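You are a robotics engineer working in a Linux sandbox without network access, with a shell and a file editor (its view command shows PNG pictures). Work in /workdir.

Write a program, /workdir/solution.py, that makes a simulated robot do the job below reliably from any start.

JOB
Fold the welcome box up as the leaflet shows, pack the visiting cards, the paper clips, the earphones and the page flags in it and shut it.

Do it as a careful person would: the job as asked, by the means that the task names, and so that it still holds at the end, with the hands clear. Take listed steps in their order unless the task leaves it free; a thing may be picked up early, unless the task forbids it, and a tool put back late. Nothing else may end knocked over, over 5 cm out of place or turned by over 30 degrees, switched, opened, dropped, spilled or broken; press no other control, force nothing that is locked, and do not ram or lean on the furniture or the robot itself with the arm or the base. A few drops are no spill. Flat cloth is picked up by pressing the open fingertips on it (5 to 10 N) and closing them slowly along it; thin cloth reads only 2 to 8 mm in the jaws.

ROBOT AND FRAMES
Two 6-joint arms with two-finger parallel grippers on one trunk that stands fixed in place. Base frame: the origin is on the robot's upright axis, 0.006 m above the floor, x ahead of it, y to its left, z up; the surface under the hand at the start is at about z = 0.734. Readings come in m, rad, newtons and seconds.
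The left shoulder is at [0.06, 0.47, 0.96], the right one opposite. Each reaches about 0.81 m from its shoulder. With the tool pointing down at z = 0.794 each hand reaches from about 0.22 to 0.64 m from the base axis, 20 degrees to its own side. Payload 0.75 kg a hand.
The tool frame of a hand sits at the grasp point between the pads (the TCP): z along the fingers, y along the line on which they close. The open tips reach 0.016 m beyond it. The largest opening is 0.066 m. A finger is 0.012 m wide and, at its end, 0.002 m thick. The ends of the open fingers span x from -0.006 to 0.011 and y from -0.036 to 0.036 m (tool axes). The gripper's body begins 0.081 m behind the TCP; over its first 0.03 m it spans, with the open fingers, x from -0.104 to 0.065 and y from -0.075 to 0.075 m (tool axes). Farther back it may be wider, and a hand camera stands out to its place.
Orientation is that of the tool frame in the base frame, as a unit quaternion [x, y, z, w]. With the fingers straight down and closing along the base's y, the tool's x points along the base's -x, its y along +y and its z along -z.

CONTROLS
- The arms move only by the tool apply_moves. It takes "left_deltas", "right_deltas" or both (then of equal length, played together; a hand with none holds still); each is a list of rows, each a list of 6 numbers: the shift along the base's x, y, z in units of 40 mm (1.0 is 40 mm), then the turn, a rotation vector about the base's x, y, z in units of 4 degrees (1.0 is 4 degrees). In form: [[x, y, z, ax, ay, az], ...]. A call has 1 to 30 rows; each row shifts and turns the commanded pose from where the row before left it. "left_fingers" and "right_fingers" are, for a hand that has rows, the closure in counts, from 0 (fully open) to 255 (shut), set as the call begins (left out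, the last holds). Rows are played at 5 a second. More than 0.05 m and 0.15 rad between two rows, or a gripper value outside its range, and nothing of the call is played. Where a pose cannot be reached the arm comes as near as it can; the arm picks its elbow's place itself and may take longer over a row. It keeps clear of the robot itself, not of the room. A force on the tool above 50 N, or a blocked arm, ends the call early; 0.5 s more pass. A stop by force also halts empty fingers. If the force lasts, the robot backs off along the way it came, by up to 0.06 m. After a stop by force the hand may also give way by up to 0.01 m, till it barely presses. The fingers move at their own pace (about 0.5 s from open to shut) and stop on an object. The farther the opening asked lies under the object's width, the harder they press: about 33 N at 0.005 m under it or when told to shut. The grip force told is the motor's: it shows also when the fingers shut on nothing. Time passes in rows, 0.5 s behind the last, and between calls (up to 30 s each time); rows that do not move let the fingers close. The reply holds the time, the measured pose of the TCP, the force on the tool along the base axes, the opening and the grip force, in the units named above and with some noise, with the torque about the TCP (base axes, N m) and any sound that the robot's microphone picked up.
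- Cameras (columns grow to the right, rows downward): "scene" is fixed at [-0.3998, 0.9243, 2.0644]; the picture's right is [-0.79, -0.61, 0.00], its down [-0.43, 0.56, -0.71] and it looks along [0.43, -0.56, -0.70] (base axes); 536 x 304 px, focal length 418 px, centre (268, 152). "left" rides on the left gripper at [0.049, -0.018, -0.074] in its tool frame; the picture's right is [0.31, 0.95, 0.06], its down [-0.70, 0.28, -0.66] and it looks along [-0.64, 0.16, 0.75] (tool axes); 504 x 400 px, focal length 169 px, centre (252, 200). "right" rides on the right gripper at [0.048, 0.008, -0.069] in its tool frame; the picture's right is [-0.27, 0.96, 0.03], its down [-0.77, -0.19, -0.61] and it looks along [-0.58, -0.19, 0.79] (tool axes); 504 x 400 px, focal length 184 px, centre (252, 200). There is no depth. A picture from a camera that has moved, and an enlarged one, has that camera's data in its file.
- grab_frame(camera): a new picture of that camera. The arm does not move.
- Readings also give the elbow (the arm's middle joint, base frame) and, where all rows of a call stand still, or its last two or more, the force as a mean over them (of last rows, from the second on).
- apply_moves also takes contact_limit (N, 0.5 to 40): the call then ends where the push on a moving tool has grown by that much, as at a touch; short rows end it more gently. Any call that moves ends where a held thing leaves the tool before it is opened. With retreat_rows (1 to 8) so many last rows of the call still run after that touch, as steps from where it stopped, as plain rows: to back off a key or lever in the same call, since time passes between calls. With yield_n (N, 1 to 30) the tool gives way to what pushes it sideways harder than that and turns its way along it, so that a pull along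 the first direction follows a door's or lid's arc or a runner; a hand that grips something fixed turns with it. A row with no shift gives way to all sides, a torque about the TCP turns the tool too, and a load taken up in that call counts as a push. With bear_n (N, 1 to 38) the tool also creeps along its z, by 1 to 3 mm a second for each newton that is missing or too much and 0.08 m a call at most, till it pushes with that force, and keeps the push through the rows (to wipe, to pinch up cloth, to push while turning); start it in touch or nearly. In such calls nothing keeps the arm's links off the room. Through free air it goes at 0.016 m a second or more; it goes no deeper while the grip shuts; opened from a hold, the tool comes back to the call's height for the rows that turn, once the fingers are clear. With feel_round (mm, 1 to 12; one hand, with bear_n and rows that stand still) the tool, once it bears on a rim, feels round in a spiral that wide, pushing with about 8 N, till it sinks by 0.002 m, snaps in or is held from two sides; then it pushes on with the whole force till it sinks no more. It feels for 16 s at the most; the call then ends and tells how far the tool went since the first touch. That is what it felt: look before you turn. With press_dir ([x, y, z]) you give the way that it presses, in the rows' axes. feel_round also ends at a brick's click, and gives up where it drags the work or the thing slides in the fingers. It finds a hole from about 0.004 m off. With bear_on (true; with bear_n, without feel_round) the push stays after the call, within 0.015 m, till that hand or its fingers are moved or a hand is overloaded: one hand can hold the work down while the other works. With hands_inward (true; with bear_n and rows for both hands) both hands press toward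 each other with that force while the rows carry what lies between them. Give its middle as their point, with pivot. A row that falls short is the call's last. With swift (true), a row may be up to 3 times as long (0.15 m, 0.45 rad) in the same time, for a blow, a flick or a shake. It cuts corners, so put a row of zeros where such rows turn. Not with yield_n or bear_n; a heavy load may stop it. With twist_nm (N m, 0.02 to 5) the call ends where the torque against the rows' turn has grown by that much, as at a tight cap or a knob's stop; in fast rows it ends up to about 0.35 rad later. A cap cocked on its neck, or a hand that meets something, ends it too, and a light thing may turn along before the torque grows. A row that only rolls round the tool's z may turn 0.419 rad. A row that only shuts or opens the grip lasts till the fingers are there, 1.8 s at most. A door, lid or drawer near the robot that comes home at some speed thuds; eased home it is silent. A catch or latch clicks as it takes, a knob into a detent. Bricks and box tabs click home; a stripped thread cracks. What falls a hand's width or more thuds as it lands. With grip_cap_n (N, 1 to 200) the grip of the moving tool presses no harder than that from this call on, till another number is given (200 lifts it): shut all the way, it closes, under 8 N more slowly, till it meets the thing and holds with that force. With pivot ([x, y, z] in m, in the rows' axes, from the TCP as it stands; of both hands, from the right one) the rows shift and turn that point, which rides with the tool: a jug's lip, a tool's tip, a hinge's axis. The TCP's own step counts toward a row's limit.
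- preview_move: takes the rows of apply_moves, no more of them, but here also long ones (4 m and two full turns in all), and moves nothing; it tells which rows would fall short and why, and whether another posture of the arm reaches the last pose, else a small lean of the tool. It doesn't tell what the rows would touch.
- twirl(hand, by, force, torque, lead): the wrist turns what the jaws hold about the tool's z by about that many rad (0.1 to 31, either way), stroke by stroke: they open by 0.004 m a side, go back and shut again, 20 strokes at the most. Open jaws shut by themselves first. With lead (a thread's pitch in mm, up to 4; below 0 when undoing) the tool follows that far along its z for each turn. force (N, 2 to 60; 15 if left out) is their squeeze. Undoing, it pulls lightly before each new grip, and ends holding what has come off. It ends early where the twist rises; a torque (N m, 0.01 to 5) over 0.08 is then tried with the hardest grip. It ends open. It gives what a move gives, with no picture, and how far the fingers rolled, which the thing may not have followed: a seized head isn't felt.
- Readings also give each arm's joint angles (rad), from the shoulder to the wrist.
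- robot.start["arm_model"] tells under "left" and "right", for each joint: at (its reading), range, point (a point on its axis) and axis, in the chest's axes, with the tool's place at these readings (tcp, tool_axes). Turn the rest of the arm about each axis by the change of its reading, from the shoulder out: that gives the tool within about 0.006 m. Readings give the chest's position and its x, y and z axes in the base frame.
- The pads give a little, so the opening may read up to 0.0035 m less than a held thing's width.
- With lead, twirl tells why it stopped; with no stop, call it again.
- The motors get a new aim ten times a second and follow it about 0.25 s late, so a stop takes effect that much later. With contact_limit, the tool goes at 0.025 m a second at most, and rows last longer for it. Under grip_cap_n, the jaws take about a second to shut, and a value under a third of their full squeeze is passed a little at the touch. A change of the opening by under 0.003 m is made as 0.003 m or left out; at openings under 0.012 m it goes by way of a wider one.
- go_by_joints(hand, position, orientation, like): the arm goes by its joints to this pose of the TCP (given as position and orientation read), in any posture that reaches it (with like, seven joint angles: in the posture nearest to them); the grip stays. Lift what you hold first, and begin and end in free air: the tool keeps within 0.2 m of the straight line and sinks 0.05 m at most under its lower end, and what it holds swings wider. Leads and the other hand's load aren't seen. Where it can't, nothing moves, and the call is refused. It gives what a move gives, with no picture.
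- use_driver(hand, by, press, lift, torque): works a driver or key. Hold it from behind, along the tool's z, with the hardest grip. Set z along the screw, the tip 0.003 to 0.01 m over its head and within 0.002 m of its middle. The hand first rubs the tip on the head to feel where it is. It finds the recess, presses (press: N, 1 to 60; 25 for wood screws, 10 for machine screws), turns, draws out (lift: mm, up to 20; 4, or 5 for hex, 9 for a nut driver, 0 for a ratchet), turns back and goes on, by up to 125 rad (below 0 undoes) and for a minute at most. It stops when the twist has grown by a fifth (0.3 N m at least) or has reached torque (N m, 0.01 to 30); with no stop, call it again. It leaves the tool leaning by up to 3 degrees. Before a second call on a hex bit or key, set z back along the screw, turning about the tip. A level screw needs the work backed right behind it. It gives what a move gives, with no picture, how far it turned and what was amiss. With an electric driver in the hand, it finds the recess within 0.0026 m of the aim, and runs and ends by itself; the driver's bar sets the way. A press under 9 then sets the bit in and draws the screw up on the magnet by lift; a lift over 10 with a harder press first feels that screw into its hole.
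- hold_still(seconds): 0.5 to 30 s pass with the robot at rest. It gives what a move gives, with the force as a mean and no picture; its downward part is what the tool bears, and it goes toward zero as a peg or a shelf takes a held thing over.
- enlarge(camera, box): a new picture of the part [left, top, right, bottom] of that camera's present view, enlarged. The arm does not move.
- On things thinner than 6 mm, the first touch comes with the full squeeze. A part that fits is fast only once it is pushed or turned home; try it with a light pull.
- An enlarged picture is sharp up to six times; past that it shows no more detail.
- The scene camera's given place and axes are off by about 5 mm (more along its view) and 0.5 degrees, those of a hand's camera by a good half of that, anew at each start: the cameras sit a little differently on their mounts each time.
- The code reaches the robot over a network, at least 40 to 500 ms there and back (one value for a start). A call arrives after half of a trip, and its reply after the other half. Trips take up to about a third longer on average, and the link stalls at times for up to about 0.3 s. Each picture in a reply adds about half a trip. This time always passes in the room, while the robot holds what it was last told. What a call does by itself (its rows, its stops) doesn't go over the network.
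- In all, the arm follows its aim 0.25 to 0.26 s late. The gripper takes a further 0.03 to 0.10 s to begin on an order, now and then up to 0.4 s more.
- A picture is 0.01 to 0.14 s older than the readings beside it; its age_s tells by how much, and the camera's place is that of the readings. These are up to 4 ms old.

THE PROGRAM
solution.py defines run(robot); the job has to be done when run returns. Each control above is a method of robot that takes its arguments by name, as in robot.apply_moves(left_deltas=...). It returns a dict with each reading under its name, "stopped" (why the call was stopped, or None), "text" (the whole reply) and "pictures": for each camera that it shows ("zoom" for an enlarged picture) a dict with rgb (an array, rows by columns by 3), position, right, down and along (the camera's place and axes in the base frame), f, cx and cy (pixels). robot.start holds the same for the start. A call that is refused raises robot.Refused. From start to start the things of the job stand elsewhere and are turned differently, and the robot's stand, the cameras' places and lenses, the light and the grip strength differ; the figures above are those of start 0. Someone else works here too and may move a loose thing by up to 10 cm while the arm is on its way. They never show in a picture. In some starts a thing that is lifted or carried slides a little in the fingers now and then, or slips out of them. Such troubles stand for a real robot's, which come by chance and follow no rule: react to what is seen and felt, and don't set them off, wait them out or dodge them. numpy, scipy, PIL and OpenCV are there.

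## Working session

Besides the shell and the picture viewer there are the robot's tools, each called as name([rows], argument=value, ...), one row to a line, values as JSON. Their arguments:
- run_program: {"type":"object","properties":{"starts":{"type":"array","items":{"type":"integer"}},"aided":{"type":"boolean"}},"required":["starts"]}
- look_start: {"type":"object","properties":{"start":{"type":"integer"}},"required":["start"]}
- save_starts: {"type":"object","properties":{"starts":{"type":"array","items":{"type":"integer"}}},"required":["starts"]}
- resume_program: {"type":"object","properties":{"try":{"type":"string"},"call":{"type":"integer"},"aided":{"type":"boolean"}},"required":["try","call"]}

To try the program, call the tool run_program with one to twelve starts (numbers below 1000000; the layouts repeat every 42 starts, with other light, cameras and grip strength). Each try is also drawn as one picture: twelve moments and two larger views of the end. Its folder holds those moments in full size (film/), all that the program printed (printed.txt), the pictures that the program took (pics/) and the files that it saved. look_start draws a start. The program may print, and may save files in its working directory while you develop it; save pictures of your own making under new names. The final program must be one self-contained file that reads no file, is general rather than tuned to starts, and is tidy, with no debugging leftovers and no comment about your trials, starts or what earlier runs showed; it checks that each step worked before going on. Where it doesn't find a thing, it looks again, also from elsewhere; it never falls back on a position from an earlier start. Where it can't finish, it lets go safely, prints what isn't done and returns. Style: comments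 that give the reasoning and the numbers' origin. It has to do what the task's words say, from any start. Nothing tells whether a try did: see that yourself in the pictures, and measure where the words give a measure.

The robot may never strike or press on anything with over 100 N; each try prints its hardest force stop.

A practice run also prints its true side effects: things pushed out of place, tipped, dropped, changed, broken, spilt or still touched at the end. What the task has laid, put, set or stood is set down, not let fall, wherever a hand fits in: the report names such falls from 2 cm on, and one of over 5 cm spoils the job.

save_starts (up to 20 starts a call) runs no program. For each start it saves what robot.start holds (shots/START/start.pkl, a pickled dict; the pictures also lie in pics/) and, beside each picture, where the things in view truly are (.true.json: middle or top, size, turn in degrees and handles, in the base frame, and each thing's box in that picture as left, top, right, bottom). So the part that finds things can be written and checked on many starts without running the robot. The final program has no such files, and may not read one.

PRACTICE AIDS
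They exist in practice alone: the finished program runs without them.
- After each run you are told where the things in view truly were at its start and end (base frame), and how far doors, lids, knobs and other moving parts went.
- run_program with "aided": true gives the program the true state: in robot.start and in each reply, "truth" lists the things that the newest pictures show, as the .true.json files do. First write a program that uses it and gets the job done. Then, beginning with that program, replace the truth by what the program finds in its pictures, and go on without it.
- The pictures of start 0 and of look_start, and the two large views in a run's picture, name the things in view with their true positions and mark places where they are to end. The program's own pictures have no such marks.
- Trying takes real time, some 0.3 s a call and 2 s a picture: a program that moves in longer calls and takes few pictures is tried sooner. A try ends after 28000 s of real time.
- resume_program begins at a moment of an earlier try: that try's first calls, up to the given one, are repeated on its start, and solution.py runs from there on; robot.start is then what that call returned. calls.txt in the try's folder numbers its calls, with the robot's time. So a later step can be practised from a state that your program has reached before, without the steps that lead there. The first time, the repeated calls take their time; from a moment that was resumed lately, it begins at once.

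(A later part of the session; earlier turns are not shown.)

```bash
cd /workdir && cat src/b_vision.py src/c_eyes.py
```

```text
# ======================================================================== the blank
# The box's frame: origin on the table under the middle of the base, +y toward the lid, +x away from the robot.

CARD = 3.0      # thickness
# A panel of the flat blank hangs on `parent` by a crease that lies `crease` mm out along `out`.
# The outlines are measured from pictures of the blank, rectified to the table.
Panel = namedtuple('Panel', 'parent out crease outline')


def both_halves(*half):
    return [*half, *[(-x, y) for x, y in half[::-1]]]


def blank():
    panels = {
        'base': Panel(None, -EY, -81.5, both_halves((86.5, -81.6), (86.5, 81.5))),
        'front wall': Panel('base', -EY, 81.6, both_halves((88.5, -130.9), (88.5, -81.6))),
        'wall top': Panel('front wall', -EY, 130.9, both_halves((84.0, -137.4), (84.0, -130.9))),
        'inner wall': Panel('wall top', -EY, 137.4, both_halves((81.0, -184.3), (84.0, -137.4))),
        'back wall': Panel('base', EY, 81.5, both_halves((86.7, 81.5), (86.7, 130.6))),
        'lid': Panel('back wall', EY, 130.6, both_halves((82.8, 130.6), (82.8, 283.5))),
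        'flap': Panel('lid', EY, 283.5, both_halves((77.0, 283.5), (65.2, 325.5)))}
    paired = {
        'side': Panel('base', EX, 86.5, [(86.5, -79), (135.8, -79), (135.8, 79), (86.5, 79)]),
        'front ear': Panel('side', -EY, 78.0, [(90.2, -78), (90.2, -138), (123.5, -138), (133.8, -118), (133.8, -78)]),
        'back ear': Panel('side', EY, 78.0, [(90.2, 78), (90.2, 134.7), (123.5, 134.7), (133.8, 114.7), (133.8, 78)]),
        'tab': Panel('inner wall', -EY, 184.3, [(30, -184.3), (32, -187.3), (62.5, -187.3), (65.5, -184.3)]),
        'wing': Panel('lid', EX, 82.0, [(82, 137.5), (90, 139), (98, 144.7), (107.3, 154.6), (115.2, 166.5),
                                        (123.3, 183), (123.3, 262), (82, 278.4)])}
    for name, (parent, out, crease, outline) in paired.items():
        for side in (1, -1):      # far and near
            panels[name, side] = Panel((parent, side) if parent in paired else parent, out * [side, 1, 1], crease,
                                       [(side * x, y) for x, y in outline])
    return {name: panel._replace(outline=np.pad(panel.outline, ((0, 0), (0, 1)))) for name, panel in panels.items()}


def rim_of(outline, step=5.0):
    """Points along a convex outline, and the way out of it at each."""
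    points, normals = [], []
    for a, b in zip(outline, np.roll(outline, -1, axis=0)):
        count, normal = int(norm(b - a) / step), unit(np.cross(b - a, EZ))
        points += [a + (b - a) * (i + 0.5) / count for i in range(count)]
        normals += [normal * np.sign(normal @ (a - outline.mean(0)))] * count
    return np.array(points), np.array(normals)


def face_of(outline, step=15.0):
    """A grid of points inside an outline."""
    grid = [(x, y, 0.0) for x in np.arange(-135 + step / 2, 135, step) for y in np.arange(-178, 325, step)]
    return np.reshape([p for p in grid if cv2.pointPolygonTest(np.float32(outline[:, :2]), p[:2], False) > 0], (-1, 3))


BLANK = blank()
RIMS = {name: rim_of(panel.outline) for name, panel in BLANK.items()}
FACES = {name: face_of(panel.outline) for name, panel in BLANK.items()}


def folded(angles, points):
    """Where each panel's points get to when the creases are bent by `angles`; z counts from the card's middle."""
    poses = {None: (np.eye(3), CARD / 2 * EZ)}
    for name, panel in BLANK.items():
        axes, origin = poses[panel.parent]
        if angles.get(name):
            bend, pivot = turn(np.cross(panel.out, EZ), angles[name]), panel.crease * panel.out
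            axes, origin = axes @ bend, origin + axes @ (pivot - bend @ pivot)
        poses[name] = axes, origin
    return np.concatenate([own @ poses[name][0].T + poses[name][1] for name, own in points.items()], axis=-2)


# ======================================================================== seeing

def white_of(picture):
    """A camera's colour cast: the table and the walls are nearly grey, and they are the palest things in view."""
    colours = picture['rgb'].reshape(-1, 3) + 3.0
    white = np.median(colours[colours.min(1) >= np.percentile(colours.min(1), 75)], axis=0)
    return white / white[1]


class View:
    """A picture, freed of its colour cast, and the true place of its camera."""

    def __init__(self, picture, white, arm=None):
        self.colour = cv2.GaussianBlur(np.float32((picture['rgb'] + 3.0) / white), (0, 0), 0.7)
        self.colour /= np.percentile(self.colour[..., 0], 85)       # the table, or the card, comes to about 1
        self.focal, self.centre = picture['f'], np.array([picture['cx'], picture['cy']]) - 0.5
        (self.place, self.axes), self.arm = camera_pose(picture), arm
        if arm:
            axes = self.axes @ arm.mount[1].T
            self.q = joint_angles(arm.side, self.place - axes @ arm.mount[0], axes)
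            self.correct()

    def correct(self):
        (tcp, axes), mount, seat = self.arm.true_pose(self.q), self.arm.mount, self.arm.seat
        self.place, self.axes = tcp + axes @ (mount[0] + seat[:3]), axes @ spin(seat[3:]) @ mount[1]

    def depth(self, points):
        return (points - self.place) @ self.axes[:, 2]

    def pixels(self, points):
        seen = (points - self.place) @ self.axes
        return self.centre + self.focal * seen[..., :2] / np.maximum(seen[..., 2:], 1.0)

    def card(self):
        """+1 where the picture shows brown card, -1 where it shows something else, 0 where it is dark (an arm)."""
        red, green, blue = np.log(cv2.GaussianBlur(self.colour, (0, 0), 1.0)).transpose(2, 0, 1)
        # Against the table, the card has 9 to 21 % more red than green and 16 to 46 % more green than blue.
        brown = (red - blue > 0.17) & (red - green > 0.03) & (red - green < 0.4)
        return np.float32(np.where(brown, 1.0 * (red > -1.0), -1.0 * (red > -0.75)))

    def cuts(self):
        """From 0 to 1, how much each pixel looks like a cut edge of the card, with its dark and light flutes."""
        contrast = cv2.morphologyEx(np.log(self.colour[..., 2]), cv2.MORPH_GRADIENT, np.ones((3, 3)))
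        # The black arms also make sharp edges; unlike the flutes, they are dark over more than a few pixels.
        arms = cv2.dilate(cv2.erode(np.uint8(self.colour[..., 0] < 0.3), np.ones((4, 4))), np.ones((11, 11)))
        return np.float32((contrast / 0.35).clip(0, 1) * (cv2.dilate(self.card(), np.ones((5, 5))) > 0) * (arms == 0))

    def table(self):
        """1 where the picture shows bare table: grey, light and even."""
        colour = np.log(cv2.GaussianBlur(self.colour, (0, 0), 1.5))
        steps = cv2.morphologyEx(colour[..., 1], cv2.MORPH_GRADIENT, np.ones((5, 5)))
        return np.float32((np.ptp(colour, axis=2) < 0.15) & (colour[..., 1] > -0.75) & (steps < 0.08))


def sample(image, pixels):
    """The image at a 2-D array of pixels; 0 outside it."""
    return cv2.remap(image, np.float32(np.clip(pixels, -9, 9999)), None, cv2.INTER_LINEAR)


def search(score, middle, span, count=4000):
    """The best place within middle +- span, by ever finer random trials round the best so far."""
    rng, span = np.random.default_rng(0), np.array(span, float)
    trials = middle + span * rng.uniform(-1, 1, (count, len(span)))
    jitter = span / count ** (1 / np.count_nonzero(span))
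    for kept in (40, 20, 10):
        best = trials[np.argsort(-score(trials))[:kept]]
        trials = np.vstack([best, best.repeat(1000 // kept, axis=0) + jitter * rng.normal(size=(1000, len(span)))])
        trials, jitter = np.clip(trials, middle - span, middle + span), jitter / 2
    scores = score(trials)
    return trials[scores.argmax()], scores.max()


def placed(points, poses):
    """Points (or one set for each pose) laid at each of some level poses (x, y, yaw)."""
    x, y, yaw = poses.T[:3, :, None]
    u, v, z = np.moveaxis(points, -1, 0)
    return np.stack(np.broadcast_arrays(x + cos(yaw) * u - sin(yaw) * v, y + sin(yaw) * u + cos(yaw) * v, z), axis=-1)


def locate_box(views, frame, angles, span, count=4000):
    """Roughly, the frame in which the box covers most card and least else, and the net share that is card."""
    points, masks = folded(angles, FACES), [view.card() for view in views]

    def score(poses):
        laid = frame.to_base(placed(points, poses))
        return sum(sample(mask, view.pixels(laid)).mean(1) for view, mask in zip(views, masks)) / len(views)

    pose, share = search(score, ZERO, span, count)
    return frame.moved(*pose), share


def silhouette(view, rim):
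    """1 where the box should be in a picture; `rim` begins with its rim points on both faces of the card."""
    covered = np.zeros(view.colour.shape[:2], np.float32)
    for own in np.split(rim[:2], np.cumsum([len(points) for points, _ in RIMS.values()])[:-1], axis=1):
        in_front = own[view.depth(own) > 30]
        if len(in_front):
            cv2.fillConvexPoly(covered, cv2.convexHull(np.int32(np.round(view.pixels(in_front)))), 1.0)
    return covered


def card_edges(view, rim, reach):
    """Looks across the box's expected silhouette for the step from card to table.

    `rim` holds each rim point on the card's upper and lower face, a little along the edge and a little inward.
    Gives which points were found, on which face, where in the picture, and the picture's way across the edge.
    """
    upper, lower, ahead, inward = view.pixels(rim)
    along = (ahead - upper) / np.maximum(norm(ahead - upper, axis=1), 1e-9)[:, None]
    across = along[:, ::-1] * [1, -1]
    across *= np.sign(((upper - inward) * across).sum(1))[:, None]
    face = (((lower - upper) * across).sum(1) > 0).astype(int)
    expected, in_front = np.where(face[:, None], lower, upper), view.depth(rim[0]) > 30
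    free = np.flatnonzero(in_front & (sample(silhouette(view, rim), (expected + 2.5 * across)[None])[0] < 0.5))
    # Profiles in half pixels, with 3 pixels more at each end to judge the colours on both sides.
    # A dark background is an arm more often than the floor, so it is trusted only once the fit is close.
    darkest, reach = 0.33 * (reach > 4), np.clip(reach * view.focal / view.depth(rim[0, free]), 2, 40)[:, None]
    offsets = np.arange(-43, 43.1, 0.5)
    profile = sum(sample(view.colour, (expected + k * along)[free, None] + offsets[:, None] * across[free, None]) for k in (-1, 0, 1)) / 3
    brown, light = np.log((profile[..., 0] + 0.01) / (profile[..., 2] + 0.01)), ndimage.minimum_filter1d(profile[..., 0], 13)
    slope = ndimage.gaussian_filter1d(profile[..., 2] - profile[..., 0], 1.5, order=1)
    inside, outside = np.roll(brown, 6, axis=1), np.roll(brown, -6, axis=1)
    fitting = (inside - outside > 0.15) & (inside > 0.17) & (inside < 1.0) & (outside < 0.2) & (light > darkest) & (abs(offsets) <= reach)
    merit = slope * fitting * np.exp(-0.5 * (offsets / reach) ** 2)
    rows = np.flatnonzero(merit.max(1) > 0.004)
    peak, found = merit[rows].argmax(1), free[rows]
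    before, top, after = (slope[rows, peak + k] for k in (-1, 0, 1))
    offset = offsets[peak] + 0.5 * np.clip((before - after) / (2 * (before - 2 * top + after) - 1e-9), -1, 1)
    return found, face[found], expected[found] + offset[:, None] * across[found], across[found]


# The rim points as card_edges() wants them.
RIM_MARKS = {name: np.array([points + CARD / 2 * EZ, points - CARD / 2 * EZ, points + CARD / 2 * EZ + np.cross(EZ, normals),
                             points + CARD / 2 * EZ - normals]) for name, (points, normals) in RIMS.items()}
Fit = namedtuple('Fit', 'shift swing angles covariance points share')


def fit_box(views, frame, angles, spread, loose=(), reaches=(12, 8, 5, 3, 2)):
    """Fits the box's silhouette to some pictures: its shift and turn (rad) in `frame`, and the `loose` creases.

    `spread` is how far each of these may be expected to be off.
    """
    spread = np.array(spread, float)

    def bent(x):
        return {**angles, **{name: angles.get(name, 0) + more for name, more in zip(loose, x[6:])}}

    def rim(x):
        return frame.to_base(folded(bent(x), RIM_MARKS) @ spin(x[3:6]).T + x[:3])

    def misses(x):
        """How far each edge point that was found lies from the silhouette, in mm."""
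        marks = rim(x)
        return np.concatenate([((view.pixels(marks[face, found]) - seen) * across).sum(1) * view.depth(marks[0, found]) / view.focal
                               for view, (found, face, seen, across) in zip(views, edges)])

    x = np.zeros(len(spread))
    for reach in reaches:
        edges = [card_edges(view, rim(x), reach) for view in views]
        slopes = np.transpose([(misses(x + step) - misses(x)) / step.sum() for step in np.diag(spread / 1000)])
        for _ in range(3):      # Gauss-Newton steps in which far-off points count for little
            miss = misses(x)
            weighted = slopes.T / ((reach / 4) ** 2 + miss ** 2)
            covariance = np.linalg.inv(weighted @ slopes + np.diag(spread ** -2))
            x = x - covariance @ (weighted @ miss + x / spread ** 2)
    near = abs(misses(x)) < 1.5
    return Fit(x[:3], x[3:6], bent(x), covariance, near.sum(), near.sum() / max(len(near), 1))


def scan_creases(views, frame, angles, names):
    """Three distinct bends of one crease, or of two in a row, at which the cut edges of what hangs on them are seen best."""
    hanging, steps = [names[0]], np.arange(-8.0, 116.0, 2 * len(names))
    for other, panel in BLANK.items():
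        if panel.parent in hanging:
            hanging.append(other)
    free = {name: RIMS[name][0][RIMS[name][1] @ BLANK[name].out > -0.9] for name in hanging}
    trials = np.array(list(product(steps, repeat=len(names))))
    edges = np.array([folded({**angles, **dict(zip(names, trial))}, free) for trial in trials])
    scores = sum((sample(view.cuts(), view.pixels(frame.to_base(edges))) ** 2).mean(1) for view in views) * (edges[..., 2].min(1) > -2)
    for _ in range(3):
        best = trials[scores.argmax()]
        scores = scores - (abs(trials - best).max(1) < 15)
        yield dict(zip(names, best))


def card_covered(views, frame, angles):
    """How many more pixels of card than of other things the box's silhouette covers."""
    rim = frame.to_base(folded(angles, RIM_MARKS))
    return sum((view.card() * silhouette(view, rim)).sum() for view in views)


# The four packs' sizes along and across the jaws, and their heights; each is up to 9 % larger or smaller.
PACKS = {'visiting cards': (92.0, 56.5, 20.0), 'page flags': (45.0, 55.0, 18.0),
         'earphones': (69.5, 49.5, 22.5), 'paper clips': (62.5, 42.0, 20.5)}
# A pack as it is seen: `frame` lies under its middle.
Pack = namedtuple('Pack', 'name frame size score')
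SIDES = np.array([EX, EY, -EX, -EY])


def pack_looks(view, name, distance):
    """Two images: how much each pixel is of a pack's colour, and how much it looks like the print on it."""
    red, green, blue = np.log(view.colour).transpose(2, 0, 1)
    line = np.ones([int(np.clip(12 * view.focal / distance, 5, 25))] * 2)       # a line of print is under 12 mm high
    if name == 'visiting cards':        # white is about 20 % lighter than the table
        marks = cv2.morphologyEx(green + blue, cv2.MORPH_BLACKHAT, line)
        return np.minimum(np.minimum(red, green), blue).clip(-0.8) / 0.2, ((marks - 0.15) / 0.2).clip(0, 1)
    likeness = {'page flags': (green - red) / 0.4, 'paper clips': (red - green - 0.2) / 0.5,
                'earphones': np.min([(0.62 - view.colour.max(2)) / 0.25, (0.4 + blue - red) / 0.2, (0.5 + red - green) / 0.2], axis=0)}[name]
    marks = cv2.morphologyEx(green + blue, cv2.MORPH_TOPHAT, line)
    return likeness.clip(0, 1), ((marks - 0.5) / 0.4).clip(0, 1)


def find_pack(views, name, frame, span, count=4000):
    """The likeliest place of a pack near `frame`: its colour ends at all four sides, and it has print on top.

    Blocks of the same colours lie about, but they are smaller and carry no print.
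    """
    white, size = name == 'visiting cards', np.array(PACKS[name])
    looks = [(view, *pack_looks(view, name, norm(frame.origin - view.place))) for view in views]
    rim = np.array([side + part * np.cross(EZ, side) for side in SIDES for part in np.linspace(-0.8, 0.8, 6)]) / 2
    top, out = np.array([(x, y, 1.0) for x in np.linspace(-0.25, 0.25, 6) for y in np.linspace(-0.25, 0.25, 6)]), SIDES.repeat(6, axis=0)

    def evidence(poses, margins, view, likeness, marks):
        """For each pose, the step of colour at each of the four sides, and the share of print."""
        def at(image, points):
            return sample(image, view.pixels(frame.to_base(placed(points, poses))))

        sizes = size * np.pad(poses[:, None, 3:], ((0, 0), (0, 0), (0, 1)), constant_values=1)
        foot = placed(rim * sizes, poses)
        # Where the camera sees a side face, the colour ends at the foot; white sides are as grey as the table.
        facing = ((frame.from_base(view.place) - foot) * (placed(rim * sizes + out, poses) - foot)).sum(2, keepdims=True) > 0
        edge = rim * sizes + size[2] * EZ * (white | ~facing)
        steps = np.mean([(at(likeness + 9, edge - margin * out) - at(likeness - 9, edge + margin * out) - 18).clip(0, 1) for margin in margins], axis=0)
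        return np.column_stack([steps.reshape(-1, 4, 6).mean(2), at(marks, top * sizes).mean(1)])

    def score(poses, margins):
        found = np.mean([evidence(poses, margins, *look) for look in looks], axis=0)
        return (found[:, :4].mean(1) + found[:, :4].min(1)) / 2 * (0.4 + 6 * found[:, 4]).clip(0, 1)

    rough, _ = search(lambda poses: score(poses, [6]), [0, 0, 0, 1, 1], (*span, 0, 0), count)
    best, merit = search(lambda poses: score(poses, [1, 2, 4]), rough, (7, 7, 12, 0.11, 0.11), 2000)
    return Pack(name, frame.moved(*best[:3]), size * [*best[3:], 1], merit)


# ======================================================================== looking about

# Where the box is folded: from here both hands reach every panel with the leans that they need.
WORK_X = 406.0
# Poses for calibration, (heading, lean_x, lean_y) and place, for the arm on the +y side of the work place.
# They span the postures of the job, because what is left of the error grows with the distance from them.
SIGHTS = [((180, 0, 14), (0, 150, 160)), ((180, 0, 45), (0, 80, 110)), ((135, -15, 15), (0, 0, 170)),
          ((90, 10, 36), (70, 55, 110)), ((90, -10, 10), (-70, 55, 110)), ((90, 0, 55), (0, 60, 120)),
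          ((180, 10, 0), (-20, 110, 150)), ((270, 10, 24), (60, 130, 110)), ((270, -10, 12), (-70, 130, 110)),
          ((270, 0, 40), (0, 0, 100))]
# How large the errors of the readings run, in the order of Arm.zero, give, shift and seat (the task
# gives some mm and 2 to 6 degrees in all; the forearm and the wrist have most of it).
ERRORS = np.array([12, 6, 8, 40, 20, 40] + [0, 0.5, 0.5, 5, 5, 0] + [3000] * 3 + [3000] * 3 + [4] * 3) / 1000
# How far a box on the table may be off in shift (mm) and turn (rad).
LEVEL = [8, 8, 0.5, 0.002, 0.002, 0.05]


class Eyes:
    def __init__(self, rig):
        self.rig, self.angles = rig, defaultdict(float)
        pictures = rig.robot.start['pictures']
        self.white = {name: white_of(picture) for name, picture in pictures.items()}

    def view(self, arm=None):
        name = arm.name if arm else 'scene'
        return View(self.rig.robot.grab_frame(camera=name)['pictures'][name], self.white[name], arm)

    def visit(self, arm, lean, point):
        """Goes to a pose that is given for the arm on the +y side of the work place."""
        arm.swing(tool(*lean), point, frame=Frame([WORK_X, 0, self.rig.frame.origin[2]], 0, arm.side), opening=WIDE)

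    def park(self, arm):
        self.visit(arm, (180, 0, 0), (-20, 400, 220))

    def find_blank(self):
        views = [self.view(arm) for arm in (None, *self.rig.arms)]
        frame, _ = locate_box(views, Frame([WORK_X, 0, 740]), {}, (150, 250, 180), 12000)
        # The blank is symmetric, so one with its lid toward -y is the mirror image of one with it toward +y.
        hand = 1 if cos(frame.yaw) > 0 else -1
        self.rig.frame = Frame(frame.origin, (frame.yaw + 90) % 180 - 90, hand)

    def calibrate(self):
        """Finds the errors of both arms' readings, with the flat blank as the target."""
        views = []
        for arm in self.rig.arms:
            self.park(arm)
        for arm in self.rig.arms:
            for lean, point in SIGHTS:
                self.visit(arm, lean, point)
                views.append(self.view(arm))
            self.park(arm)
        self.fit_errors(views)

    def fit_errors(self, views):
        rig, rough, sightings = self.rig, self.rig.frame, []
        for view in views:
            frame, _ = locate_box([view], rough, {}, (50, 50, 10), 1000)
            fit = fit_box([view], frame, {}, (20, 20, 20, 0.1, 0.1, 0.1), reaches=(25, 16, 12, 8, 5, 3, 2))
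            if fit.points > 60 and fit.share > 0.6:
                # The arm itself stands within about 0.6 mm and 2 mrad of its model.
                lever = np.eye(6)
                lever[:3, 3:] = np.cross(np.eye(3), fit.shift - frame.from_base(view.place)).T
                scatter = fit.covariance + lever @ np.diag([0.6] * 3 + [0.002] * 3) ** 2 @ lever.T
                sightings.append((view, (frame.to_base(fit.shift) - view.place) @ view.axes,
                                  view.axes.T @ frame.axes @ spin(fit.swing), np.linalg.cholesky(np.linalg.inv(scatter)).T))

        def misses(x):
            for arm, errors in zip(rig.arms, x[4:].reshape(2, -1) * ERRORS):
                arm.zero, arm.give, arm.shift, arm.seat = np.split(errors, [6, 12, 15])
                arm.aim_here()
            rig.frame = frame = Frame(rough.origin + x[:3], rough.yaw + x[3], rough.hand)
            found = []
            for view, origin, axes, weights in sightings:
                view.correct()
                found.append(weights @ np.append(frame.from_base(view.place + view.axes @ origin), spin_of(frame.axes.T @ view.axes @ axes)))
            return np.concatenate([*found, x[4:]])

        x = optimize.least_squares(misses, np.ones(4 + 2 * len(ERRORS)), max_nfev=5).x
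        x = optimize.least_squares(misses, x, loss='cauchy', f_scale=2.0, max_nfev=12).x
        # All misses count in standard deviations. They get large if the blank was moved between the looks.
        scatter = np.sqrt((misses(x)[:6 * len(sightings)].reshape(-1, 6) ** 2).mean(1))
        if (scatter < 2.5).sum() < 0.75 * len(views) or abs(x[4:]).max() > 5:
            misses(0 * x)
            raise Trouble('the looks at the blank do not agree')

    def track(self, views, loose=()):
        """Finds where the box has got to, allowing for some play in the `loose` creases; tells whether it is seen."""
        found = []
        for span in (None, (25, 25, 8), (130, 130, 45)):
            frame = locate_box(views, self.rig.frame, self.angles, span)[0] if span else self.rig.frame
            fit = fit_box(views, frame, self.angles, LEVEL + [15] * len(loose), loose)
            found.append((fit, frame.moved(*fit.shift[:2], np.degrees(fit.swing[2]))))
        fit, frame = max(found, key=lambda pair: pair[0].points)
        seen = fit.points >= 50 and fit.share >= 0.6
        if seen:
            self.rig.frame = frame
        return seen

    def measure(self, views, names):
        """Finds how far one crease, or two in a row, are bent.

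        The cut edges show also a panel that stands over the box, but other edges can mimic them.
        So the silhouette decides between what they say, what is expected and a crease that has stayed flat.
        """
        frame, options = self.rig.frame, []
        for guess in (*scan_creases(views, frame, self.angles, names), {name: self.angles[name] for name in names}, dict.fromkeys(names, 5.0)):
            angles = {**self.angles, **guess}
            if angles[names[0]] < 60 or 'lid' in names:       # the silhouette shows these angles more finely
                angles = fit_box(views, frame, angles, LEVEL + [8] * len(names), names, (8, 5, 3, 2)).angles
            options.append(angles)
        # A later option has to be better by more than the area's noise, about 0.3 %.
        self.angles.update(options[np.argmax([card_covered(views, frame, angles) * 0.997 ** rank for rank, angles in enumerate(options)])])
```

```bash
cd /workdir && sed -n 1,330p src/d_fold.py
```

```text
# ======================================================================== folding

# A panel as the hand meets it: a point under its hinge, the way from there to its free edge, and how far that is.
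Leaf = namedtuple('Leaf', 'name hinge out length')
SIDE_WALLS = [('side', side) for side in (-1, 1)]
FRONT_WALLS = ['front wall', 'wall top', 'inner wall']
BACK_WALL = Leaf('back wall', 81.5 * EY, EY, 49.1)
LID_HINGE = np.array([0.0, 81.5, 50.6])       # with the back wall upright
WALL_GRIP = np.array([0.0, -78.0, 15.0])      # the fingertips when they hold the finished front wall
ROLL_X = 38.0       # the inner wall is rolled off-centre, which leaves room for the other hand on its top
LID_WORK_Y = -105.0     # with the tray slid this far, the back hand reaches behind the lid and the front hand onto it
FLAP_HAND, FLAP_TIP = tool(270, 0, -45), (-4, 0, 16)      # the front hand at the flap, and its foremost corner


def low_corner(axes, across=0.0):
    """The corner of a fingertip (12 mm wide) that is nearest the table."""
    return TIPS[0] + (6.0 if axes[2, 0] < 0 else -6.0), across, TIPS[2]


def outer_tip(axes, leaf):
    """The low corner of the open finger that is farther from the hinge."""
    return low_corner(axes, WIDE / 2 * np.sign(axes[:, 1] @ leaf.out))


def sweep(arm, leaf, axes, tip, stations, step=5.0):
    """Takes the tip round a hinge; a station is (angle, radius, force toward the hinge, force onward)."""
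    aims = []
    for angle, radius, inward, onward in stations:
        spoke, ahead = cos(angle) * leaf.out + sin(angle) * EZ, cos(angle) * EZ - sin(angle) * leaf.out
        aims.append(Aim(leaf.hinge + radius * spoke, axes, tip, onward * ahead - inward * spoke))
    arm.follow(aims, step)
    return ahead


def bearing(angle):
    """The direction that lies this far from upright toward the box's front."""
    return np.array([0.0, -sin(angle), cos(angle)])


class Job:
    """The steps of the job. Each goes by the angles that were last seen, so it can be begun again."""

    def __init__(self, rig):
        self.rig, self.eyes = rig, Eyes(rig)
        self.angles, self.packer = self.eyes.angles, Packer(rig, self.eyes)
        self.back = self.front = self.home = None

    # ---------------------------------------------------------------- what the steps share

    def end(self, arm):
        return 1 if arm is self.back else -1

    def inspect(self, arm, *creases, y=120):
        """Looks down on the box with a free hand: it creeps under every push, and its creases spring back.

        A list among the creases names two in a row, which are measured together.
        """
        chains = [names if isinstance(names, list) else [names] for names in creases]
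        for higher in (0, 30, 60):
            views = []
            for x in (-45, 30):
                arm.swing(tool(180, 0, (14 + higher / 6) * self.end(arm)), (x, (y + higher) * self.end(arm), 170 + higher), opening=WIDE)
                views.append(self.eyes.view(arm))
            seen = self.eyes.track(views, sum(chains, []))
            for names in chains:
                self.eyes.measure(views, names)
            if seen:
                return views
        raise Trouble('the box is not to be seen')

    def hold(self, arm, y, lean, opening=WIDE, flipped=False):
        """Holds the card down at (0, y), with the hand leaning toward its own side, out of the other's way.

        With a friction of 0.6 at both table and fingers, 24 N stand the other hand's hardest push.
        """
        if self.rig.holder:
            self.let_go(self.rig.holder, 0 if self.rig.holder is arm else 100)
        axes = tool(90 * self.end(arm) * (-1 if flipped else 1), 0, lean * self.end(arm))
        arm.swing(axes, (0, y, 100), low_corner(axes), opening=opening)
        arm.nudge(-91 * EZ)
        arm.settle()
        if not arm.touch():
            raise Trouble('there is no card under the holding hand')
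        arm.press(-24 * EZ)
        self.rig.holder = arm

    def let_go(self, arm, away=100):
        self.rig.holder = None
        arm.nudge(ZERO, 90 * EZ, 110 * EZ + away * self.end(arm) * EY, force=ZERO)

    def pry(self, arm, leaf, axes, least=9, push=15, lift=4, y=120):
        """Bends a flat panel up by `least` degrees or more, so that a fingertip fits under its edge.

        No tip slides under 3 mm card. But a pad pressed on the card's edge takes it along by friction,
        and a crease bent by 40 degrees keeps about 12.
        """
        tip = outer_tip(axes, leaf)
        # The tip has to land close by: it sticks on the table, and over a long slide it jumps the edge.
        attempts = (3.0, 0), (4.5, 2), (2.0, 4), (3.0, 7), (6.0, 4), (3.0, 7)
        for gap, harder in until(lambda: self.angles[leaf.name] >= least, attempts, 'a panel would not come off the table'):
            spot, inward = leaf.hinge + (leaf.length + gap) * leaf.out, push + harder
            arm.swing(axes, spot + 80 * EZ, tip, opening=WIDE)
            arm.nudge(-74 * EZ)
            arm.settle()
            # The blank may overhang the table, and then there is nothing to rest the tip on.
            rest = -4 * EZ if arm.touch(reach=4) else ZERO
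            arm.go(axes, spot + max(arm.where()[2], -1.5) * EZ, tip=tip, force=rest)
            arm.nudge(-2 * leaf.out, force=rest - 7 * leaf.out)
            arm.give_way([leaf.out])
            if (spot - arm.where()) @ leaf.out < gap + 8:
                arm.nudge(ZERO, force=rest / 2 - inward * leaf.out)
                arm.give_way([leaf.out])
                felt = leaf._replace(hinge=arm.where() - leaf.length * leaf.out)
                # A crease resists most at about 20 degrees and then gives, so the push eases off from there.
                sweep(arm, felt, axes, tip, [(10, leaf.length, inward, lift), (28, leaf.length, inward, lift + 1),
                                             (40, leaf.length, 0.8 * inward, lift), (40, leaf.length, 0.8 * inward, lift),
                                             (35, leaf.length + 8, 0, 0)], 4)
            else:
                arm.go(axes, spot + 8 * leaf.out + 5 * EZ, tip=tip)
            arm.nudge(70 * EZ)
            self.angles[leaf.name] = 20
            self.inspect(arm, leaf.name, y=y)

    def fold(self, arm, leaf, axes, over, y=120):
        """Folds a pried panel to `over` degrees and holds it there; the crease keeps 0.7 of what exceeds 22."""
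        tip, edge, radius = outer_tip(axes, leaf), leaf.length, leaf.length - 10
        arm.swing(axes, leaf.hinge + (edge + 5) * leaf.out + 80 * EZ, tip, opening=WIDE)
        arm.nudge(-76 * EZ)
        arm.settle(1.2)
        # Only a low edge has to be wedged up with a push.
        wedge = np.interp(self.angles[leaf.name], (15, 30), (1, 0))
        sweep(arm, leaf, axes, tip, [(4, edge - 5, 3 * wedge, 0), (15, edge - 5, 5 * wedge, 3), (30, edge - 7, 4 * wedge, 4), (45, radius, 1, 4)], 4)
        ahead = sweep(arm, leaf, axes, tip, [(angle, radius, 0, 3) for angle in [*np.arange(60, over - 5, 15), over]])
        arm.insist([ahead], 6, within=3)
        self.rig.wait(15)       # the crease goes on setting for about that long
        sweep(arm, leaf, axes, tip, [(over - 20, radius + 4, 0, 0), (min(over - 20, 110), edge, 0, 0), (80, edge + 8, 0, 0)], 10)
        arm.go(axes, leaf.hinge + 15 * leaf.out + 90 * EZ, tip=tip)
        self.angles[leaf.name] = 0.7 * (over - 18)
        self.inspect(arm, leaf.name, y=y)

    # ---------------------------------------------------------------- making ready

    def look(self):
        self.eyes.find_blank()
        self.eyes.calibrate()
        frame = self.rig.frame
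        self.back, self.front = self.rig.arms[::frame.hand]
        self.home = Frame([WORK_X, 0, frame.origin[2]], 0, frame.hand)

    def make_room(self):
        """Clears the parts of the table that the blank passes over on its way to the work place."""
        swept = [np.float32([frame.to_base(panel.outline)[:, :2] for frame in (self.rig.frame, self.home)]) for panel in BLANK.values()]
        self.packer.clear([cv2.convexHull(corners.reshape(-1, 2)) for corners in swept])

    def drag(self, within=8):
        """Slides the flat blank to the work place, with the corners of the fingertips in its two slots.

        Pressing on the card is not enough: it may cling to the table more than to the fingers.
        """
        rig, arm, slots = self.rig, self.front, np.array([0.0, -75.3, 1.0])

        def there():
            return norm(rig.frame.origin - self.home.origin) < within and abs(rig.frame.yaw) < 0.3 * within

        for _ in until(there, range(6), 'the blank could not be slid to the work place'):
            if rig.holder:
                self.let_go(rig.holder)
            self.eyes.park(self.back)
            start = rig.frame
            shift, yaw = start.from_base(self.home.origin), -start.yaw * start.hand
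            way = [start.moved(*part * shift[:2], part * yaw) for part in np.linspace(0, 1, 5)]
            axes = min((tool(heading, 0, lean) for heading in (90, 270) for lean in (-35, -45, 25)), key=lambda axes: max(
                strain(arm.side, frame.to_base(slots - 16 * axes[:, 2]), frame.tool_to_base(axes)) for frame in way))
            arm.swing(axes, slots + 60 * EZ, low_corner(axes), opening=WIDE)
            arm.nudge(-53 * EZ)
            arm.settle(1.2)
            arm.touch()
            arm.press(-6 * EZ)
            arm.nudge(*[ZERO] * 6, opening=0, grip_cap_n=14)
            if arm.opening > 54:        # the card between the slots is 59 mm wide
                held = arm.where()
                arm.follow([Aim(frame.to_base(held + 5 * EZ), frame.tool_to_base(axes), low_corner(axes)) for frame in way], 5, frame=Frame())
                rig.frame = self.home
                arm.nudge(-4 * EZ)
            arm.nudge(ZERO, ZERO, ZERO, ZERO, 20 * EZ, 60 * EZ, force=ZERO, opening=WIDE, grip_cap_n=200)
            self.inspect(arm, y=60)

    # ---------------------------------------------------------------- leaflet 2 and 3: sides and ears

    def fold_sides(self):
        arm = self.back
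        grips = [(Leaf(('side', side), np.array([86.5 * side, 55, 0]), side * EX, 49.3), tool(90, 10 * side, 23 + 13 * side)) for side in (-1, 1)]
        for least in until(lambda: min(self.angles[name] for name in SIDE_WALLS) > 64, (9, 14, 18), 'a side would not stay up'):
            self.drag(20)
            if min(self.angles[name] for name in SIDE_WALLS) < least:
                # Prying pushes hard: unless it is held on the line of the push, the blank turns away.
                self.hold(self.front, 30, 45)
                self.inspect(arm, y=180)
                for leaf, axes in grips:
                    self.pry(arm, leaf, axes, least, y=180)
            self.hold(self.front, -52, 45)
            self.inspect(arm)
            for leaf, axes in grips:
                if self.angles[leaf.name] < 74:
                    self.fold(arm, leaf, axes, 132)       # at 135 the ears meet the flat walls

    def fold_ear(self, arm, side, over):
        """Turns an ear in round its upright crease.

        Pushed at its top, the ear would lean the side wall in and jam on the table. So the flat inner face of
        one finger starts it low down, and the hand then turns so that the finger's edge takes it on.
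        """
        end = self.end(arm)

        def axes(angle):
            return tool(end * (90 + side * np.clip(15 + angle / 2, 0, 45)), 10 * side * np.clip(1.5 - angle / 90, 0, 1),
                        end * (28 if side > 0 else 8 + angle / 10))

        def station(angle, radius, height, across=15):
            return Aim((side * (90 - radius * sin(angle)), end * (78 + radius * cos(angle)), height), axes(angle), (3, across * side * end, 16))

        tip = 3, WIDE / 2 * side * end, 16
        arm.swing(axes(-30), (126 * side, 122 * end, 90), tip, opening=WIDE)
        arm.go(axes(-30), (124 * side, 122 * end, 35), (116 * side, 122 * end, 14), tip=tip)
        arm.settle()
        arm.follow([station(-5, 44, 13, WIDE / 2)], 8)
        arm.follow([station(angle, 44 + angle / 22, 13 + angle / 12) for angle in [*range(20, over, 14), over]], 8, opening=30)
        self.rig.wait(12)
        arm.follow([station(over - 30, 48, 28), station(75, 46, 35), station(70, 44, 90)], 15)

    def fold_ears(self):
        for arm, kind, holding in ((self.back, 'back ear', (self.front, -52, 45)), (self.front, 'front ear', (self.back, 30, 38, 0))):
            for side in (-1, 1):
                for over in until(lambda: self.angles[kind, side] > 60, (125, 130, 130), 'an ear would not stay in'):
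                    if self.rig.holder is not holding[0]:
                        self.hold(*holding)
                        self.inspect(arm)
                    self.fold_ear(arm, side, over)
                    self.angles[kind, side] = 82
                    self.inspect(arm, ('side', side), (kind, side))

    # ---------------------------------------------------------------- leaflet 4 and 5: the double front wall

    def push_wall_upright(self, y, push):
        """From under the inner wall, spreads the fingers till the lower one holds the front wall's outside at `y`.

        Pushed at the far end alone, the weak crease at the wall's top would bend instead of the one at its foot.
        """
        arm = self.front
        # The fingers open at once, so they do it in steps: else the upper one would jump the inner wall's edge.
        for point, lean, opening in (((-142, 60), 40, 16), ((-130, 67), 50, 33), ((-115, 72), 60, 50), ((-95, 76), 66, 50)):
            arm.go(tool(180, 0, -lean), (ROLL_X, *point), tip=(3, opening / 2, 16), force=2 * EY, step=5, opening=opening)
        arm.go(tool(180, 0, -66), (ROLL_X, y, 39), tip=(3, -25, 16), force=push * EY, step=4)
        arm.insist([EY], 13, within=2.5)

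    def raise_front_wall(self):
        arm, axes = self.front, tool(180, 0, -30)
        for least in until(lambda: self.angles['front wall'] > 33, (9, 14, 18), 'the front wall would not come up'):
            if self.rig.holder is not self.back:
                self.hold(self.back, 30, 38, 0)
                self.inspect(arm)
            self.pry(arm, Leaf('wall top', -112 * EY, -EY, 72.3), tool(180, 0, -12), least, push=10, lift=2)
            arm.swing(axes, (ROLL_X, -205, 50), opening=0)
            arm.go(axes, (ROLL_X, -195, 3))
            arm.settle(1.5)
            sweep(arm, Leaf('front wall', np.array([ROLL_X, -81.6, 0.0]), -EY, 102.7), axes, TIPS, [(2, 98, 2, 0), (15, 96, 3, 2), (30, 91, 2, 2)])
            self.push_wall_upright(-81, 6)
            self.rig.wait(12)
            arm.nudge(-50 * EY, -90 * EY + 40 * EZ, force=ZERO, step=10)
            self.angles.update({'front wall': 52, 'wall top': 23, 'inner wall': 5})
            self.let_go(self.back, 40)
            self.inspect(arm, 'front wall')

    def pin_ears(self):
        """Lays one finger on each back ear; drawn together, the ears hold both sides upright and the box down."""
        arm, axes, flank = self.back, tool(90, 0, 58), (22.4, 0, -29)
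        arm.swing(axes, (0, 84, 110), flank, opening=WIDE)
        arm.nudge(-44 * EZ)
        arm.settle()
        arm.go(axes, (0, 84, 48), tip=flank, force=(0, -2, -8), step=3)
        for opening in (60, 54, 48, 42, 38):
            arm.go(axes, (0, 70 + opening / 5, arm.where()[2] - 2), tip=flank, force=(0, -2, -15), step=3, opening=opening)
        # The ears turn on their creases, so only the table's friction keeps the box from sliding.
        arm.press((0, -2, -27))
        if not 32 < arm.where()[2] < 43:        # 38 with the sides upright
            raise Trouble('the fingers have missed the back ears')
        self.rig.holder = arm

    def roll_inner_wall(self):
        """One finger holds the front wall up from outside while the other turns the inner wall over the ears."""
        arm, wall = self.front, 86
        ridge = np.array([ROLL_X, -81.6, CARD / 2]) + 49.3 * bearing(90 - wall)
        arm.go(tool(180, 0, -40), (ROLL_X, -185, 55))
        self.push_wall_upright(ridge[1] - 1, 3)
        # The bends of the two top creases, and a lean that keeps the outer finger below the wall's top.
        for top, inner, lean in ((42, 13, 53), (60, 15, 38), (77, 15, 26), (90, 20, 20), (92, 38, 14), (92, 53, 8), (92, 64, 5)):
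            ahead = bearing(-wall - top - inner)
            point = ridge + 6.5 * bearing(90 - wall - top) + 35 * bearing(90 - wall - top - inner) - 2 * ahead
            opening = (point[1] - ridge[1] + 2.5) / cos(lean)
            arm.go(tool(180, 0, -lean), point, tip=(3, opening / 2, 16), force=3 * ahead + 2 * EY, step=4, opening=opening)
            if not arm.insist([EY, EZ], 11, within=3) and norm(arm.lag()) > 16:
                raise Trouble('the inner wall has jammed')

    def pinch_walls(self):
        arm = self.front

        def tilt(angle, y, **options):
            arm.go(tool(180, 0, -angle), *[(ROLL_X, y, np.clip(arm.where()[2], 5, 12))] * 5, force=-3 * EZ, **options)

        for _ in range(6):
            for down in range(10, 28, 3):
                arm.go(tool(180, 0, -4), (ROLL_X, -73, np.clip(arm.where()[2] - 2, 8, 22)), force=-down * EZ, step=3, opening=23)
                if arm.where()[2] < 10:
                    break
            tilt(-3, -74)
            tilt(-3, -76, opening=0)
            for angle in (2, 6, 9, 2):
                tilt(angle, -78)
                if 6 < arm.opening < 9.5 and arm.where()[2] < 14:
                    arm.go(tool(180), arm.where(), force=-8 * EZ)
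                    self.rig.frame = self.rig.frame.moved(0, arm.where()[1] + 78.4)
                    return
        raise Trouble('the tabs did not get over their slots')

    def tabs_are_in(self):
        return self.rig.sounds.count('click') >= 2

    def bear_on_wall(self, newtons):
```

```bash
cd /workdir && sed -n 331,640p src/d_fold.py
```

```text
        """The back hand presses on the inner wall's top with the middle of its fingertips' 12 mm edge, square to that edge."""
        arm, axes, ridge = self.back, tool(90, -20, 24), np.array([-66.0, -76.0, 54.0])

        def seated():
            return norm((arm.where() - ridge)[1:]) < 5

        for _ in range(5):
            if not seated():
                arm.nudge(ZERO, max(75 - arm.where()[2], 0) * EZ, force=ZERO)
                arm.go(axes, ridge + 30 * EZ, ridge + 12 * EZ, step=8)
                arm.settle(1.2)
                arm.go(axes, ridge - 6 * EZ, step=3)       # so far out, the tip trails its aim by that much
            arm.press(-newtons * bearing(-18))
            if seated():
                return
        raise Trouble('the fingertips keep sliding off the front wall')

    def press_tabs(self):
        """The pinch takes the tabs half a mm past their slots; as it opens, they spring back and are pressed in."""
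        self.let_go(self.back, 0)
        self.back.go(tool(90, -20, 24), (-66, 30, 100), (-66, -30, 90), step=15, opening=0)
        # Too light a push lets the tabs pass over their slots, and too hard a one holds them fast on the base.
        for newtons in (18, 24, 14, 28, 22, 32):
            self.bear_on_wall(newtons)
            if not self.tabs_are_in():
                self.front.nudge(*[ZERO] * 5, opening=0, grip_cap_n=15)
            self.front.nudge(*[ZERO] * 5, force=ZERO, opening=15, grip_cap_n=200)
            if self.tabs_are_in():
                break
        self.bear_on_wall(36)
        self.rig.wait(10)
        self.let_go(self.back, 150)

    def lock_front_wall(self):
        self.front.swing(tool(180, 0, -40), (ROLL_X, -195, 110), opening=0)
        self.pin_ears()
        self.angles.update(dict.fromkeys(FRONT_WALLS, 45))       # as they would rest if let go
        self.rig.sounds.clear()
        try:
            self.roll_inner_wall()
            self.pinch_walls()
            self.angles.update(dict.fromkeys(FRONT_WALLS + SIDE_WALLS + [('front ear', -1), ('front ear', 1)], 90))
            self.press_tabs()
        finally:
            self.release_wall(WIDE)     # a wall that springs out would wedge itself between narrower fingers
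        if not self.tabs_are_in():
            raise Trouble('the tabs have not clicked into their slots')
        self.eyes.park(self.back)
        self.inspect(self.front, y=60)

    # ---------------------------------------------------------------- leaflet 6 and 7: back wall, wings and flap

    def grip_wall(self, y):
        """The front hand takes the tray by its double wall and slides it to `y` from the work place."""
        arm, axes = self.front, tool(180, -8)
        arm.swing(axes, WALL_GRIP + 95 * EZ, opening=36)
        arm.nudge(-50 * EZ)
        arm.settle()
        arm.go(axes, WALL_GRIP, step=10)
        arm.nudge(*[ZERO] * 4, opening=3)
        if not 6 < arm.opening < 12:      # the wall is 9.5 mm thick
            raise Trouble('the hand missed the front wall')
        self.rig.frame = self.home.moved(0, y)
        arm.go(axes, WALL_GRIP, step=10)

    def release_wall(self, opening=36):
        self.rig.holder = None
        self.front.nudge(ZERO, ZERO, force=ZERO, opening=opening)
        self.front.nudge(100 * EZ)

    def tuck_ears(self):
        """Bends the back ears fully in: the back wall jams under any that stands out."""
        arm = self.back
        self.grip_wall(LID_WORK_Y)
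        self.inspect(arm, ('back ear', -1), ('back ear', 1))
        for side in (1, -1):
            def station(angle, height=28):
                return side * (88 - 46 * sin(angle)), 78 + 46 * cos(angle), height

            axes, self.angles['back ear', side] = tool(90, 0, 24 + 4 * side), self.angles['back ear', side] - 10
            for over in until(lambda: self.angles['back ear', side] > 82, (140, 146, 150), 'an ear would not stay in'):
                arm.swing(axes, station(35, 110), opening=0)
                arm.go(axes, station(35))
                arm.settle()
                arm.go(axes, *map(station, (55, 75, 90, 105, 120, 130, over)), step=6)
                self.rig.wait(12)
                arm.go(axes, *map(station, (110, 80, 55)), station(55, 110), step=12)
                self.angles['back ear', side] = 90
                self.inspect(arm, ('back ear', side))

    def lift_lid(self):
        """The front hand rocks the gripped tray forward, so that the other gets its fingers under the lid."""
        arm, axes, edge = self.back, tool(180, 0, 70), -83.0 * EY

        def rocked(tilt):
            return Aim(edge + turn(EX, tilt) @ (WALL_GRIP - edge), turn(EX, tilt) @ tool(180, -8))

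        arm.swing(axes, (0, 350, 150), opening=0)
        arm.go(axes, (0, 345, 95))
        self.front.follow([rocked(tilt) for tilt in (10, 20, 28)], 5)
        arm.go(axes, (0, 330, 62), (0, 258, 62), step=12)
        self.front.follow([rocked(tilt) for tilt in (20, 10, 0)], 5)
        self.release_wall()

    def get_behind_lid(self):
        """From under the lid's end, lifts the lid so steeply that the hand's rail passes behind it."""
        upper = 2, 30, 16
        self.back.go(tool(180, 0, 70), (0, 205, 100), step=8)
        self.back.go(tool(180, 0, 70), (0, 175, 100), step=8)
        self.back.go(tool(180, 0, 70), (0, 160, 120), (0, 135, 85), tip=upper, step=6, opening=60)
        self.back.go(tool(180, 0, 60), (0, 130, 70), tip=upper, step=6)

    def raise_back_wall(self, gripped=False):
        arm, axes, wall, tip = self.back, tool(180, 0, 41), BACK_WALL, (2, 1, 16)
        for push in until(lambda: self.angles['back wall'] > 25, (13, 17, 21), 'the back wall would not come up'):
            if not gripped:
                self.grip_wall(LID_WORK_Y)
            gripped = False
            self.lift_lid()
            self.hold(self.front, -18, 26, flipped=True)
            self.get_behind_lid()
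            arm.follow([Aim((0, 138, 28), tool(180, 0, 46), tip), Aim((0, 138, 6), axes, tip)], 6, opening=0)
            arm.settle()
            arm.go(axes, (0, 138, 2), tip=tip)
            # Of the two creases in a row, the one that gives first takes the whole bend. If that was the
            # lid's, the wall still lies flat and has to be pried up by its edge.
            if arm.touch(-wall.out, reach=4):
                arm.press(-push * wall.out)
                arm.give_way([wall.out])
                felt = wall._replace(hinge=arm.where() - wall.length * wall.out)
                sweep(arm, felt, axes, tip, [(angle, wall.length, push * (1 - angle / 150), 5) for angle in (10, 25, 40, 55, 70)], 4)
            sweep(arm, wall, axes, tip, [(60, 42, 0, 1), (83, 38, 0, 4)], 4)
            self.rig.wait(8)
            sweep(arm, wall, tool(180, 0, 55), tip, [(70, 52, 0, 0), (35, 65, 0, 0), (25, 260, 0, 0)], 15)
            self.let_go(self.front, 0)
            self.angles.update({'back wall': 45, 'lid': 10})
            self.inspect(self.front, ['back wall', 'lid'], y=30)

    def fold_back_wall(self):
        self.tuck_ears()
        self.raise_back_wall(gripped=True)

    def lay_lid(self):
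        """Lays the creased back wall and the lid down again: only on the table can the lid's panels be creased."""
        arm, axes = self.back, tool(90, 0, 8)
        self.hold(self.front, -18, 26, flipped=True)
        arm.swing(axes, (-112, 290, 210), opening=0)
        arm.go(axes, (-112, 100, 210), (-105, 100, 160), (-100, 150, 155), (-95, 190, 130), (-60, 220, 100), (0, 165, 65), (0, 112, 45), step=15)
        sweep(arm, BACK_WALL, axes, TIPS, [(angle, 43, 0, -4) for angle in (45, 30, 15, 5)], 4)
        arm.press(-10 * EZ)
        self.rig.wait(10)
        arm.follow([Aim((0, 135, 20), axes), Aim((0, 265, 12), tool(90, 0, 30))], 15)
        self.angles.update({'back wall': 0, 'lid': 0})

    def fold_lid_panels(self):
        arm = self.back
        if self.angles['back wall'] + self.angles['lid'] > 10:
            self.lay_lid()
        self.hold(self.front, 156, 30, flipped=True)
        arm.nudge(120 * EZ + 60 * EY)
        self.inspect(arm, y=310)
        panels = [(Leaf(('wing', side), np.array([82.0 * side, 248, 0]), side * EX, 41.3), tool(270, 10 * side, 18 + 6 * side), 157, 81)
                  for side in (1, -1)] + [(Leaf('flap', 283.5 * EY, EY, 42), tool(180, 0, 14), 118, 58)]
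        for leaf, axes, over, least in panels:
            for more in until(lambda: self.angles[leaf.name] > least, (0, 5, 9, 9), 'a panel of the lid would not stay up'):
                # The wings are pried nearer the holding hand, for the sake of the line of the push.
                self.pry(arm, leaf._replace(hinge=leaf.hinge - 25 * abs(leaf.out[0]) * EY), axes, 9 + more, y=310)
                self.fold(arm, leaf, axes, over + more * (self.angles[leaf.name] > least - 15), y=310)
        self.let_go(self.front, 0)

    def stand_lid_up(self):
        self.raise_back_wall()
        self.eyes.park(self.back)
        self.grip_wall(0)
        self.release_wall()
        self.inspect(self.front, ['back wall', 'lid'], y=60)

    # ---------------------------------------------------------------- packing

    def pack(self):
        packer = self.packer
        packer.slots = packer.slots or packer.arrange()
        for _ in until(lambda: packer.take_stock(self.inspect(self.front, y=30)), range(8), 'not all four packs lie in the box'):
            packer.put_in(packer.empty[0])

    # ---------------------------------------------------------------- leaflet 8: shutting

    def tip_lid(self, *angles):
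        """The lower finger holds the back wall upright while the upper one tips the lid forward."""
        lower = np.array([0, 83.0, 38.0])
        for angle in angles:
            span = LID_HINGE + turn(EX, angle) @ [0, CARD / 2, 48] - lower
            axes = tool(180, 0, np.degrees(np.arctan2(span[2], -span[1])))
            self.back.go(axes, lower, tip=(2, norm(span) / 2, 16), force=(0, -7, -3), step=4, opening=norm(span))

    def brace(self):
        """Sets the front hand against the front wall, so that the other cannot push the box away."""
        arm = self.front
        arm.swing(FLAP_HAND, (0, -135, 100), FLAP_TIP, opening=WIDE)
        arm.go(FLAP_HAND, (0, -125, 40), (0, -95, 30), tip=FLAP_TIP)
        arm.settle()
        arm.go(FLAP_HAND, (0, -83.5, 30), tip=FLAP_TIP, step=3)
        self.rig.holder = arm

    def sight_lid(self, expected):
        """The front hand backs off and looks at the lid from the front; gives its angle from upright."""
        self.front.go(FLAP_HAND, (0, -125, self.front.where()[2]), (0, -135, 100), tip=FLAP_TIP, step=8)
        self.angles.update({'back wall': 89, 'lid': expected})
        self.eyes.measure([self.eyes.view(self.front)], ['lid'])
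        return self.angles['lid'] - 1

    def tuck_flap(self, angle):
        """With the lid tipped to `angle`, pushes the flap in and leads it down behind the front wall."""
        back, front = self.back, self.front
        self.tip_lid(30, 42, 54, angle)
        self.rig.holder = None
        back.press((0, -1, -3))
        front.nudge(-15 * EY, force=ZERO, step=2)
        lid = self.sight_lid(angle + 4)
        if lid > 72:        # any lower, the flap's edge does not clear the wall
            return False
        # Pushed straight toward the lid's hinge, the flap bends and the lid stays where it is.
        line = unit(153 * bearing(lid) + 22 * bearing(lid + self.angles['flap']))
        front.go(FLAP_HAND, LID_HINGE + 185 * line, tip=FLAP_TIP)
        front.settle()
        front.go(FLAP_HAND, LID_HINGE + 147 * line, tip=FLAP_TIP, step=4)
        held = back.aim()
        self.rig.follow({front: [Aim(point, FLAP_HAND, FLAP_TIP, np.array([0, 2, -2])) for point in ((0, -65, 77), (0, -68, 64))],
                         back: [held._replace(axes=turn(EX, part * (76 - lid)) @ held.axes) for part in (0.5, 1)]}, 3, {back: 54})
        front.nudge(-25 * EY, force=ZERO, step=8)
        rest, self.angles['flap'] = self.angles['flap'], 94
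        # From 77 degrees on, the flap's edge was below the wall's top when it was let go.
        inside = self.sight_lid(81) >= 77
        self.angles['flap'] = rest
        return inside

    def shut(self):
        back, front = self.back, self.front

        def is_shut():
            return self.angles['back wall'] > 80 and self.angles['back wall'] + self.angles['lid'] > 173

        for _ in until(is_shut, range(3), 'the lid would not stay shut'):
            self.brace()
            back.swing(tool(180, 0, 70), (0, 320, 150), opening=0)
            back.go(tool(180, 0, 70), (0, 310, 75), (0, 250, 70), step=12)
            self.get_behind_lid()
            back.go(tool(180, 0, 60), (0, 125, 38), tip=(2, 30, 16), step=6)
            back.settle()
            for angle in (60, 56, 62, 52):
                if self.tuck_flap(angle):
                    front.go(FLAP_HAND, (0, -85, 115), (0, -53, 110), tip=FLAP_TIP, step=15)
                    front.go(FLAP_HAND, (0, -53, 58), tip=FLAP_TIP, step=3)
                    front.insist([EZ], 10)
                    self.rig.wait(20)
                    break
                self.brace()
            self.rig.holder = None
            back.nudge(ZERO, 20 * EY + 20 * EZ, 230 * EY + 70 * EZ, force=ZERO, step=8)
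            self.let_go(front)
            self.eyes.park(back)
            self.rig.wait(20)       # the flap holds the lid by friction alone, so give it time to creep
            self.inspect(front, ['back wall', 'lid'], y=60)

    # ---------------------------------------------------------------- the whole job

    def stand_clear(self):
        """Both hands ease off, open, rise and go aside."""
        self.rig.holder = None
        for arm in sorted(self.rig.arms, key=lambda arm: -arm.where()[2]):
            try:
                arm.aim_here()
                arm.nudge(ZERO, ZERO, ZERO, opening=arm.opening + 12, grip_cap_n=200)
                arm.nudge(max(130 - arm.where()[2], 0) * EZ, step=10)
                self.eyes.park(arm)
            except Trouble as trouble:
                print('While standing clear:', trouble)

    def attempt(self, step):
        for again in range(3):
            try:
                if again and self.front:
                    self.inspect(self.front, y=60)
                step()
                return True
            except Trouble as trouble:
                print('Trouble:', trouble)
                self.stand_clear()
        return False

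    def do(self):
        steps = [('find the blank', self.look), ('make room for it', self.make_room), ('slide it to the work place', self.drag),
                 ('fold the sides up', self.fold_sides), ('fold the ears in', self.fold_ears),
                 ('fold the front wall up', self.raise_front_wall), ('lock its tabs', self.lock_front_wall), ('fold the back wall up', self.fold_back_wall),
                 ("fold the lid's wings and flap", self.fold_lid_panels), ('stand the lid up', self.stand_lid_up),
                 ('pack the four things', self.pack), ('shut the lid', self.shut)]
        while steps and self.attempt(steps[0][1]):
            steps.pop(0)
        self.stand_clear()
        print('Not done: ' + '; '.join(name for name, _ in steps) if steps else 'The box is folded, packed and shut.')
```

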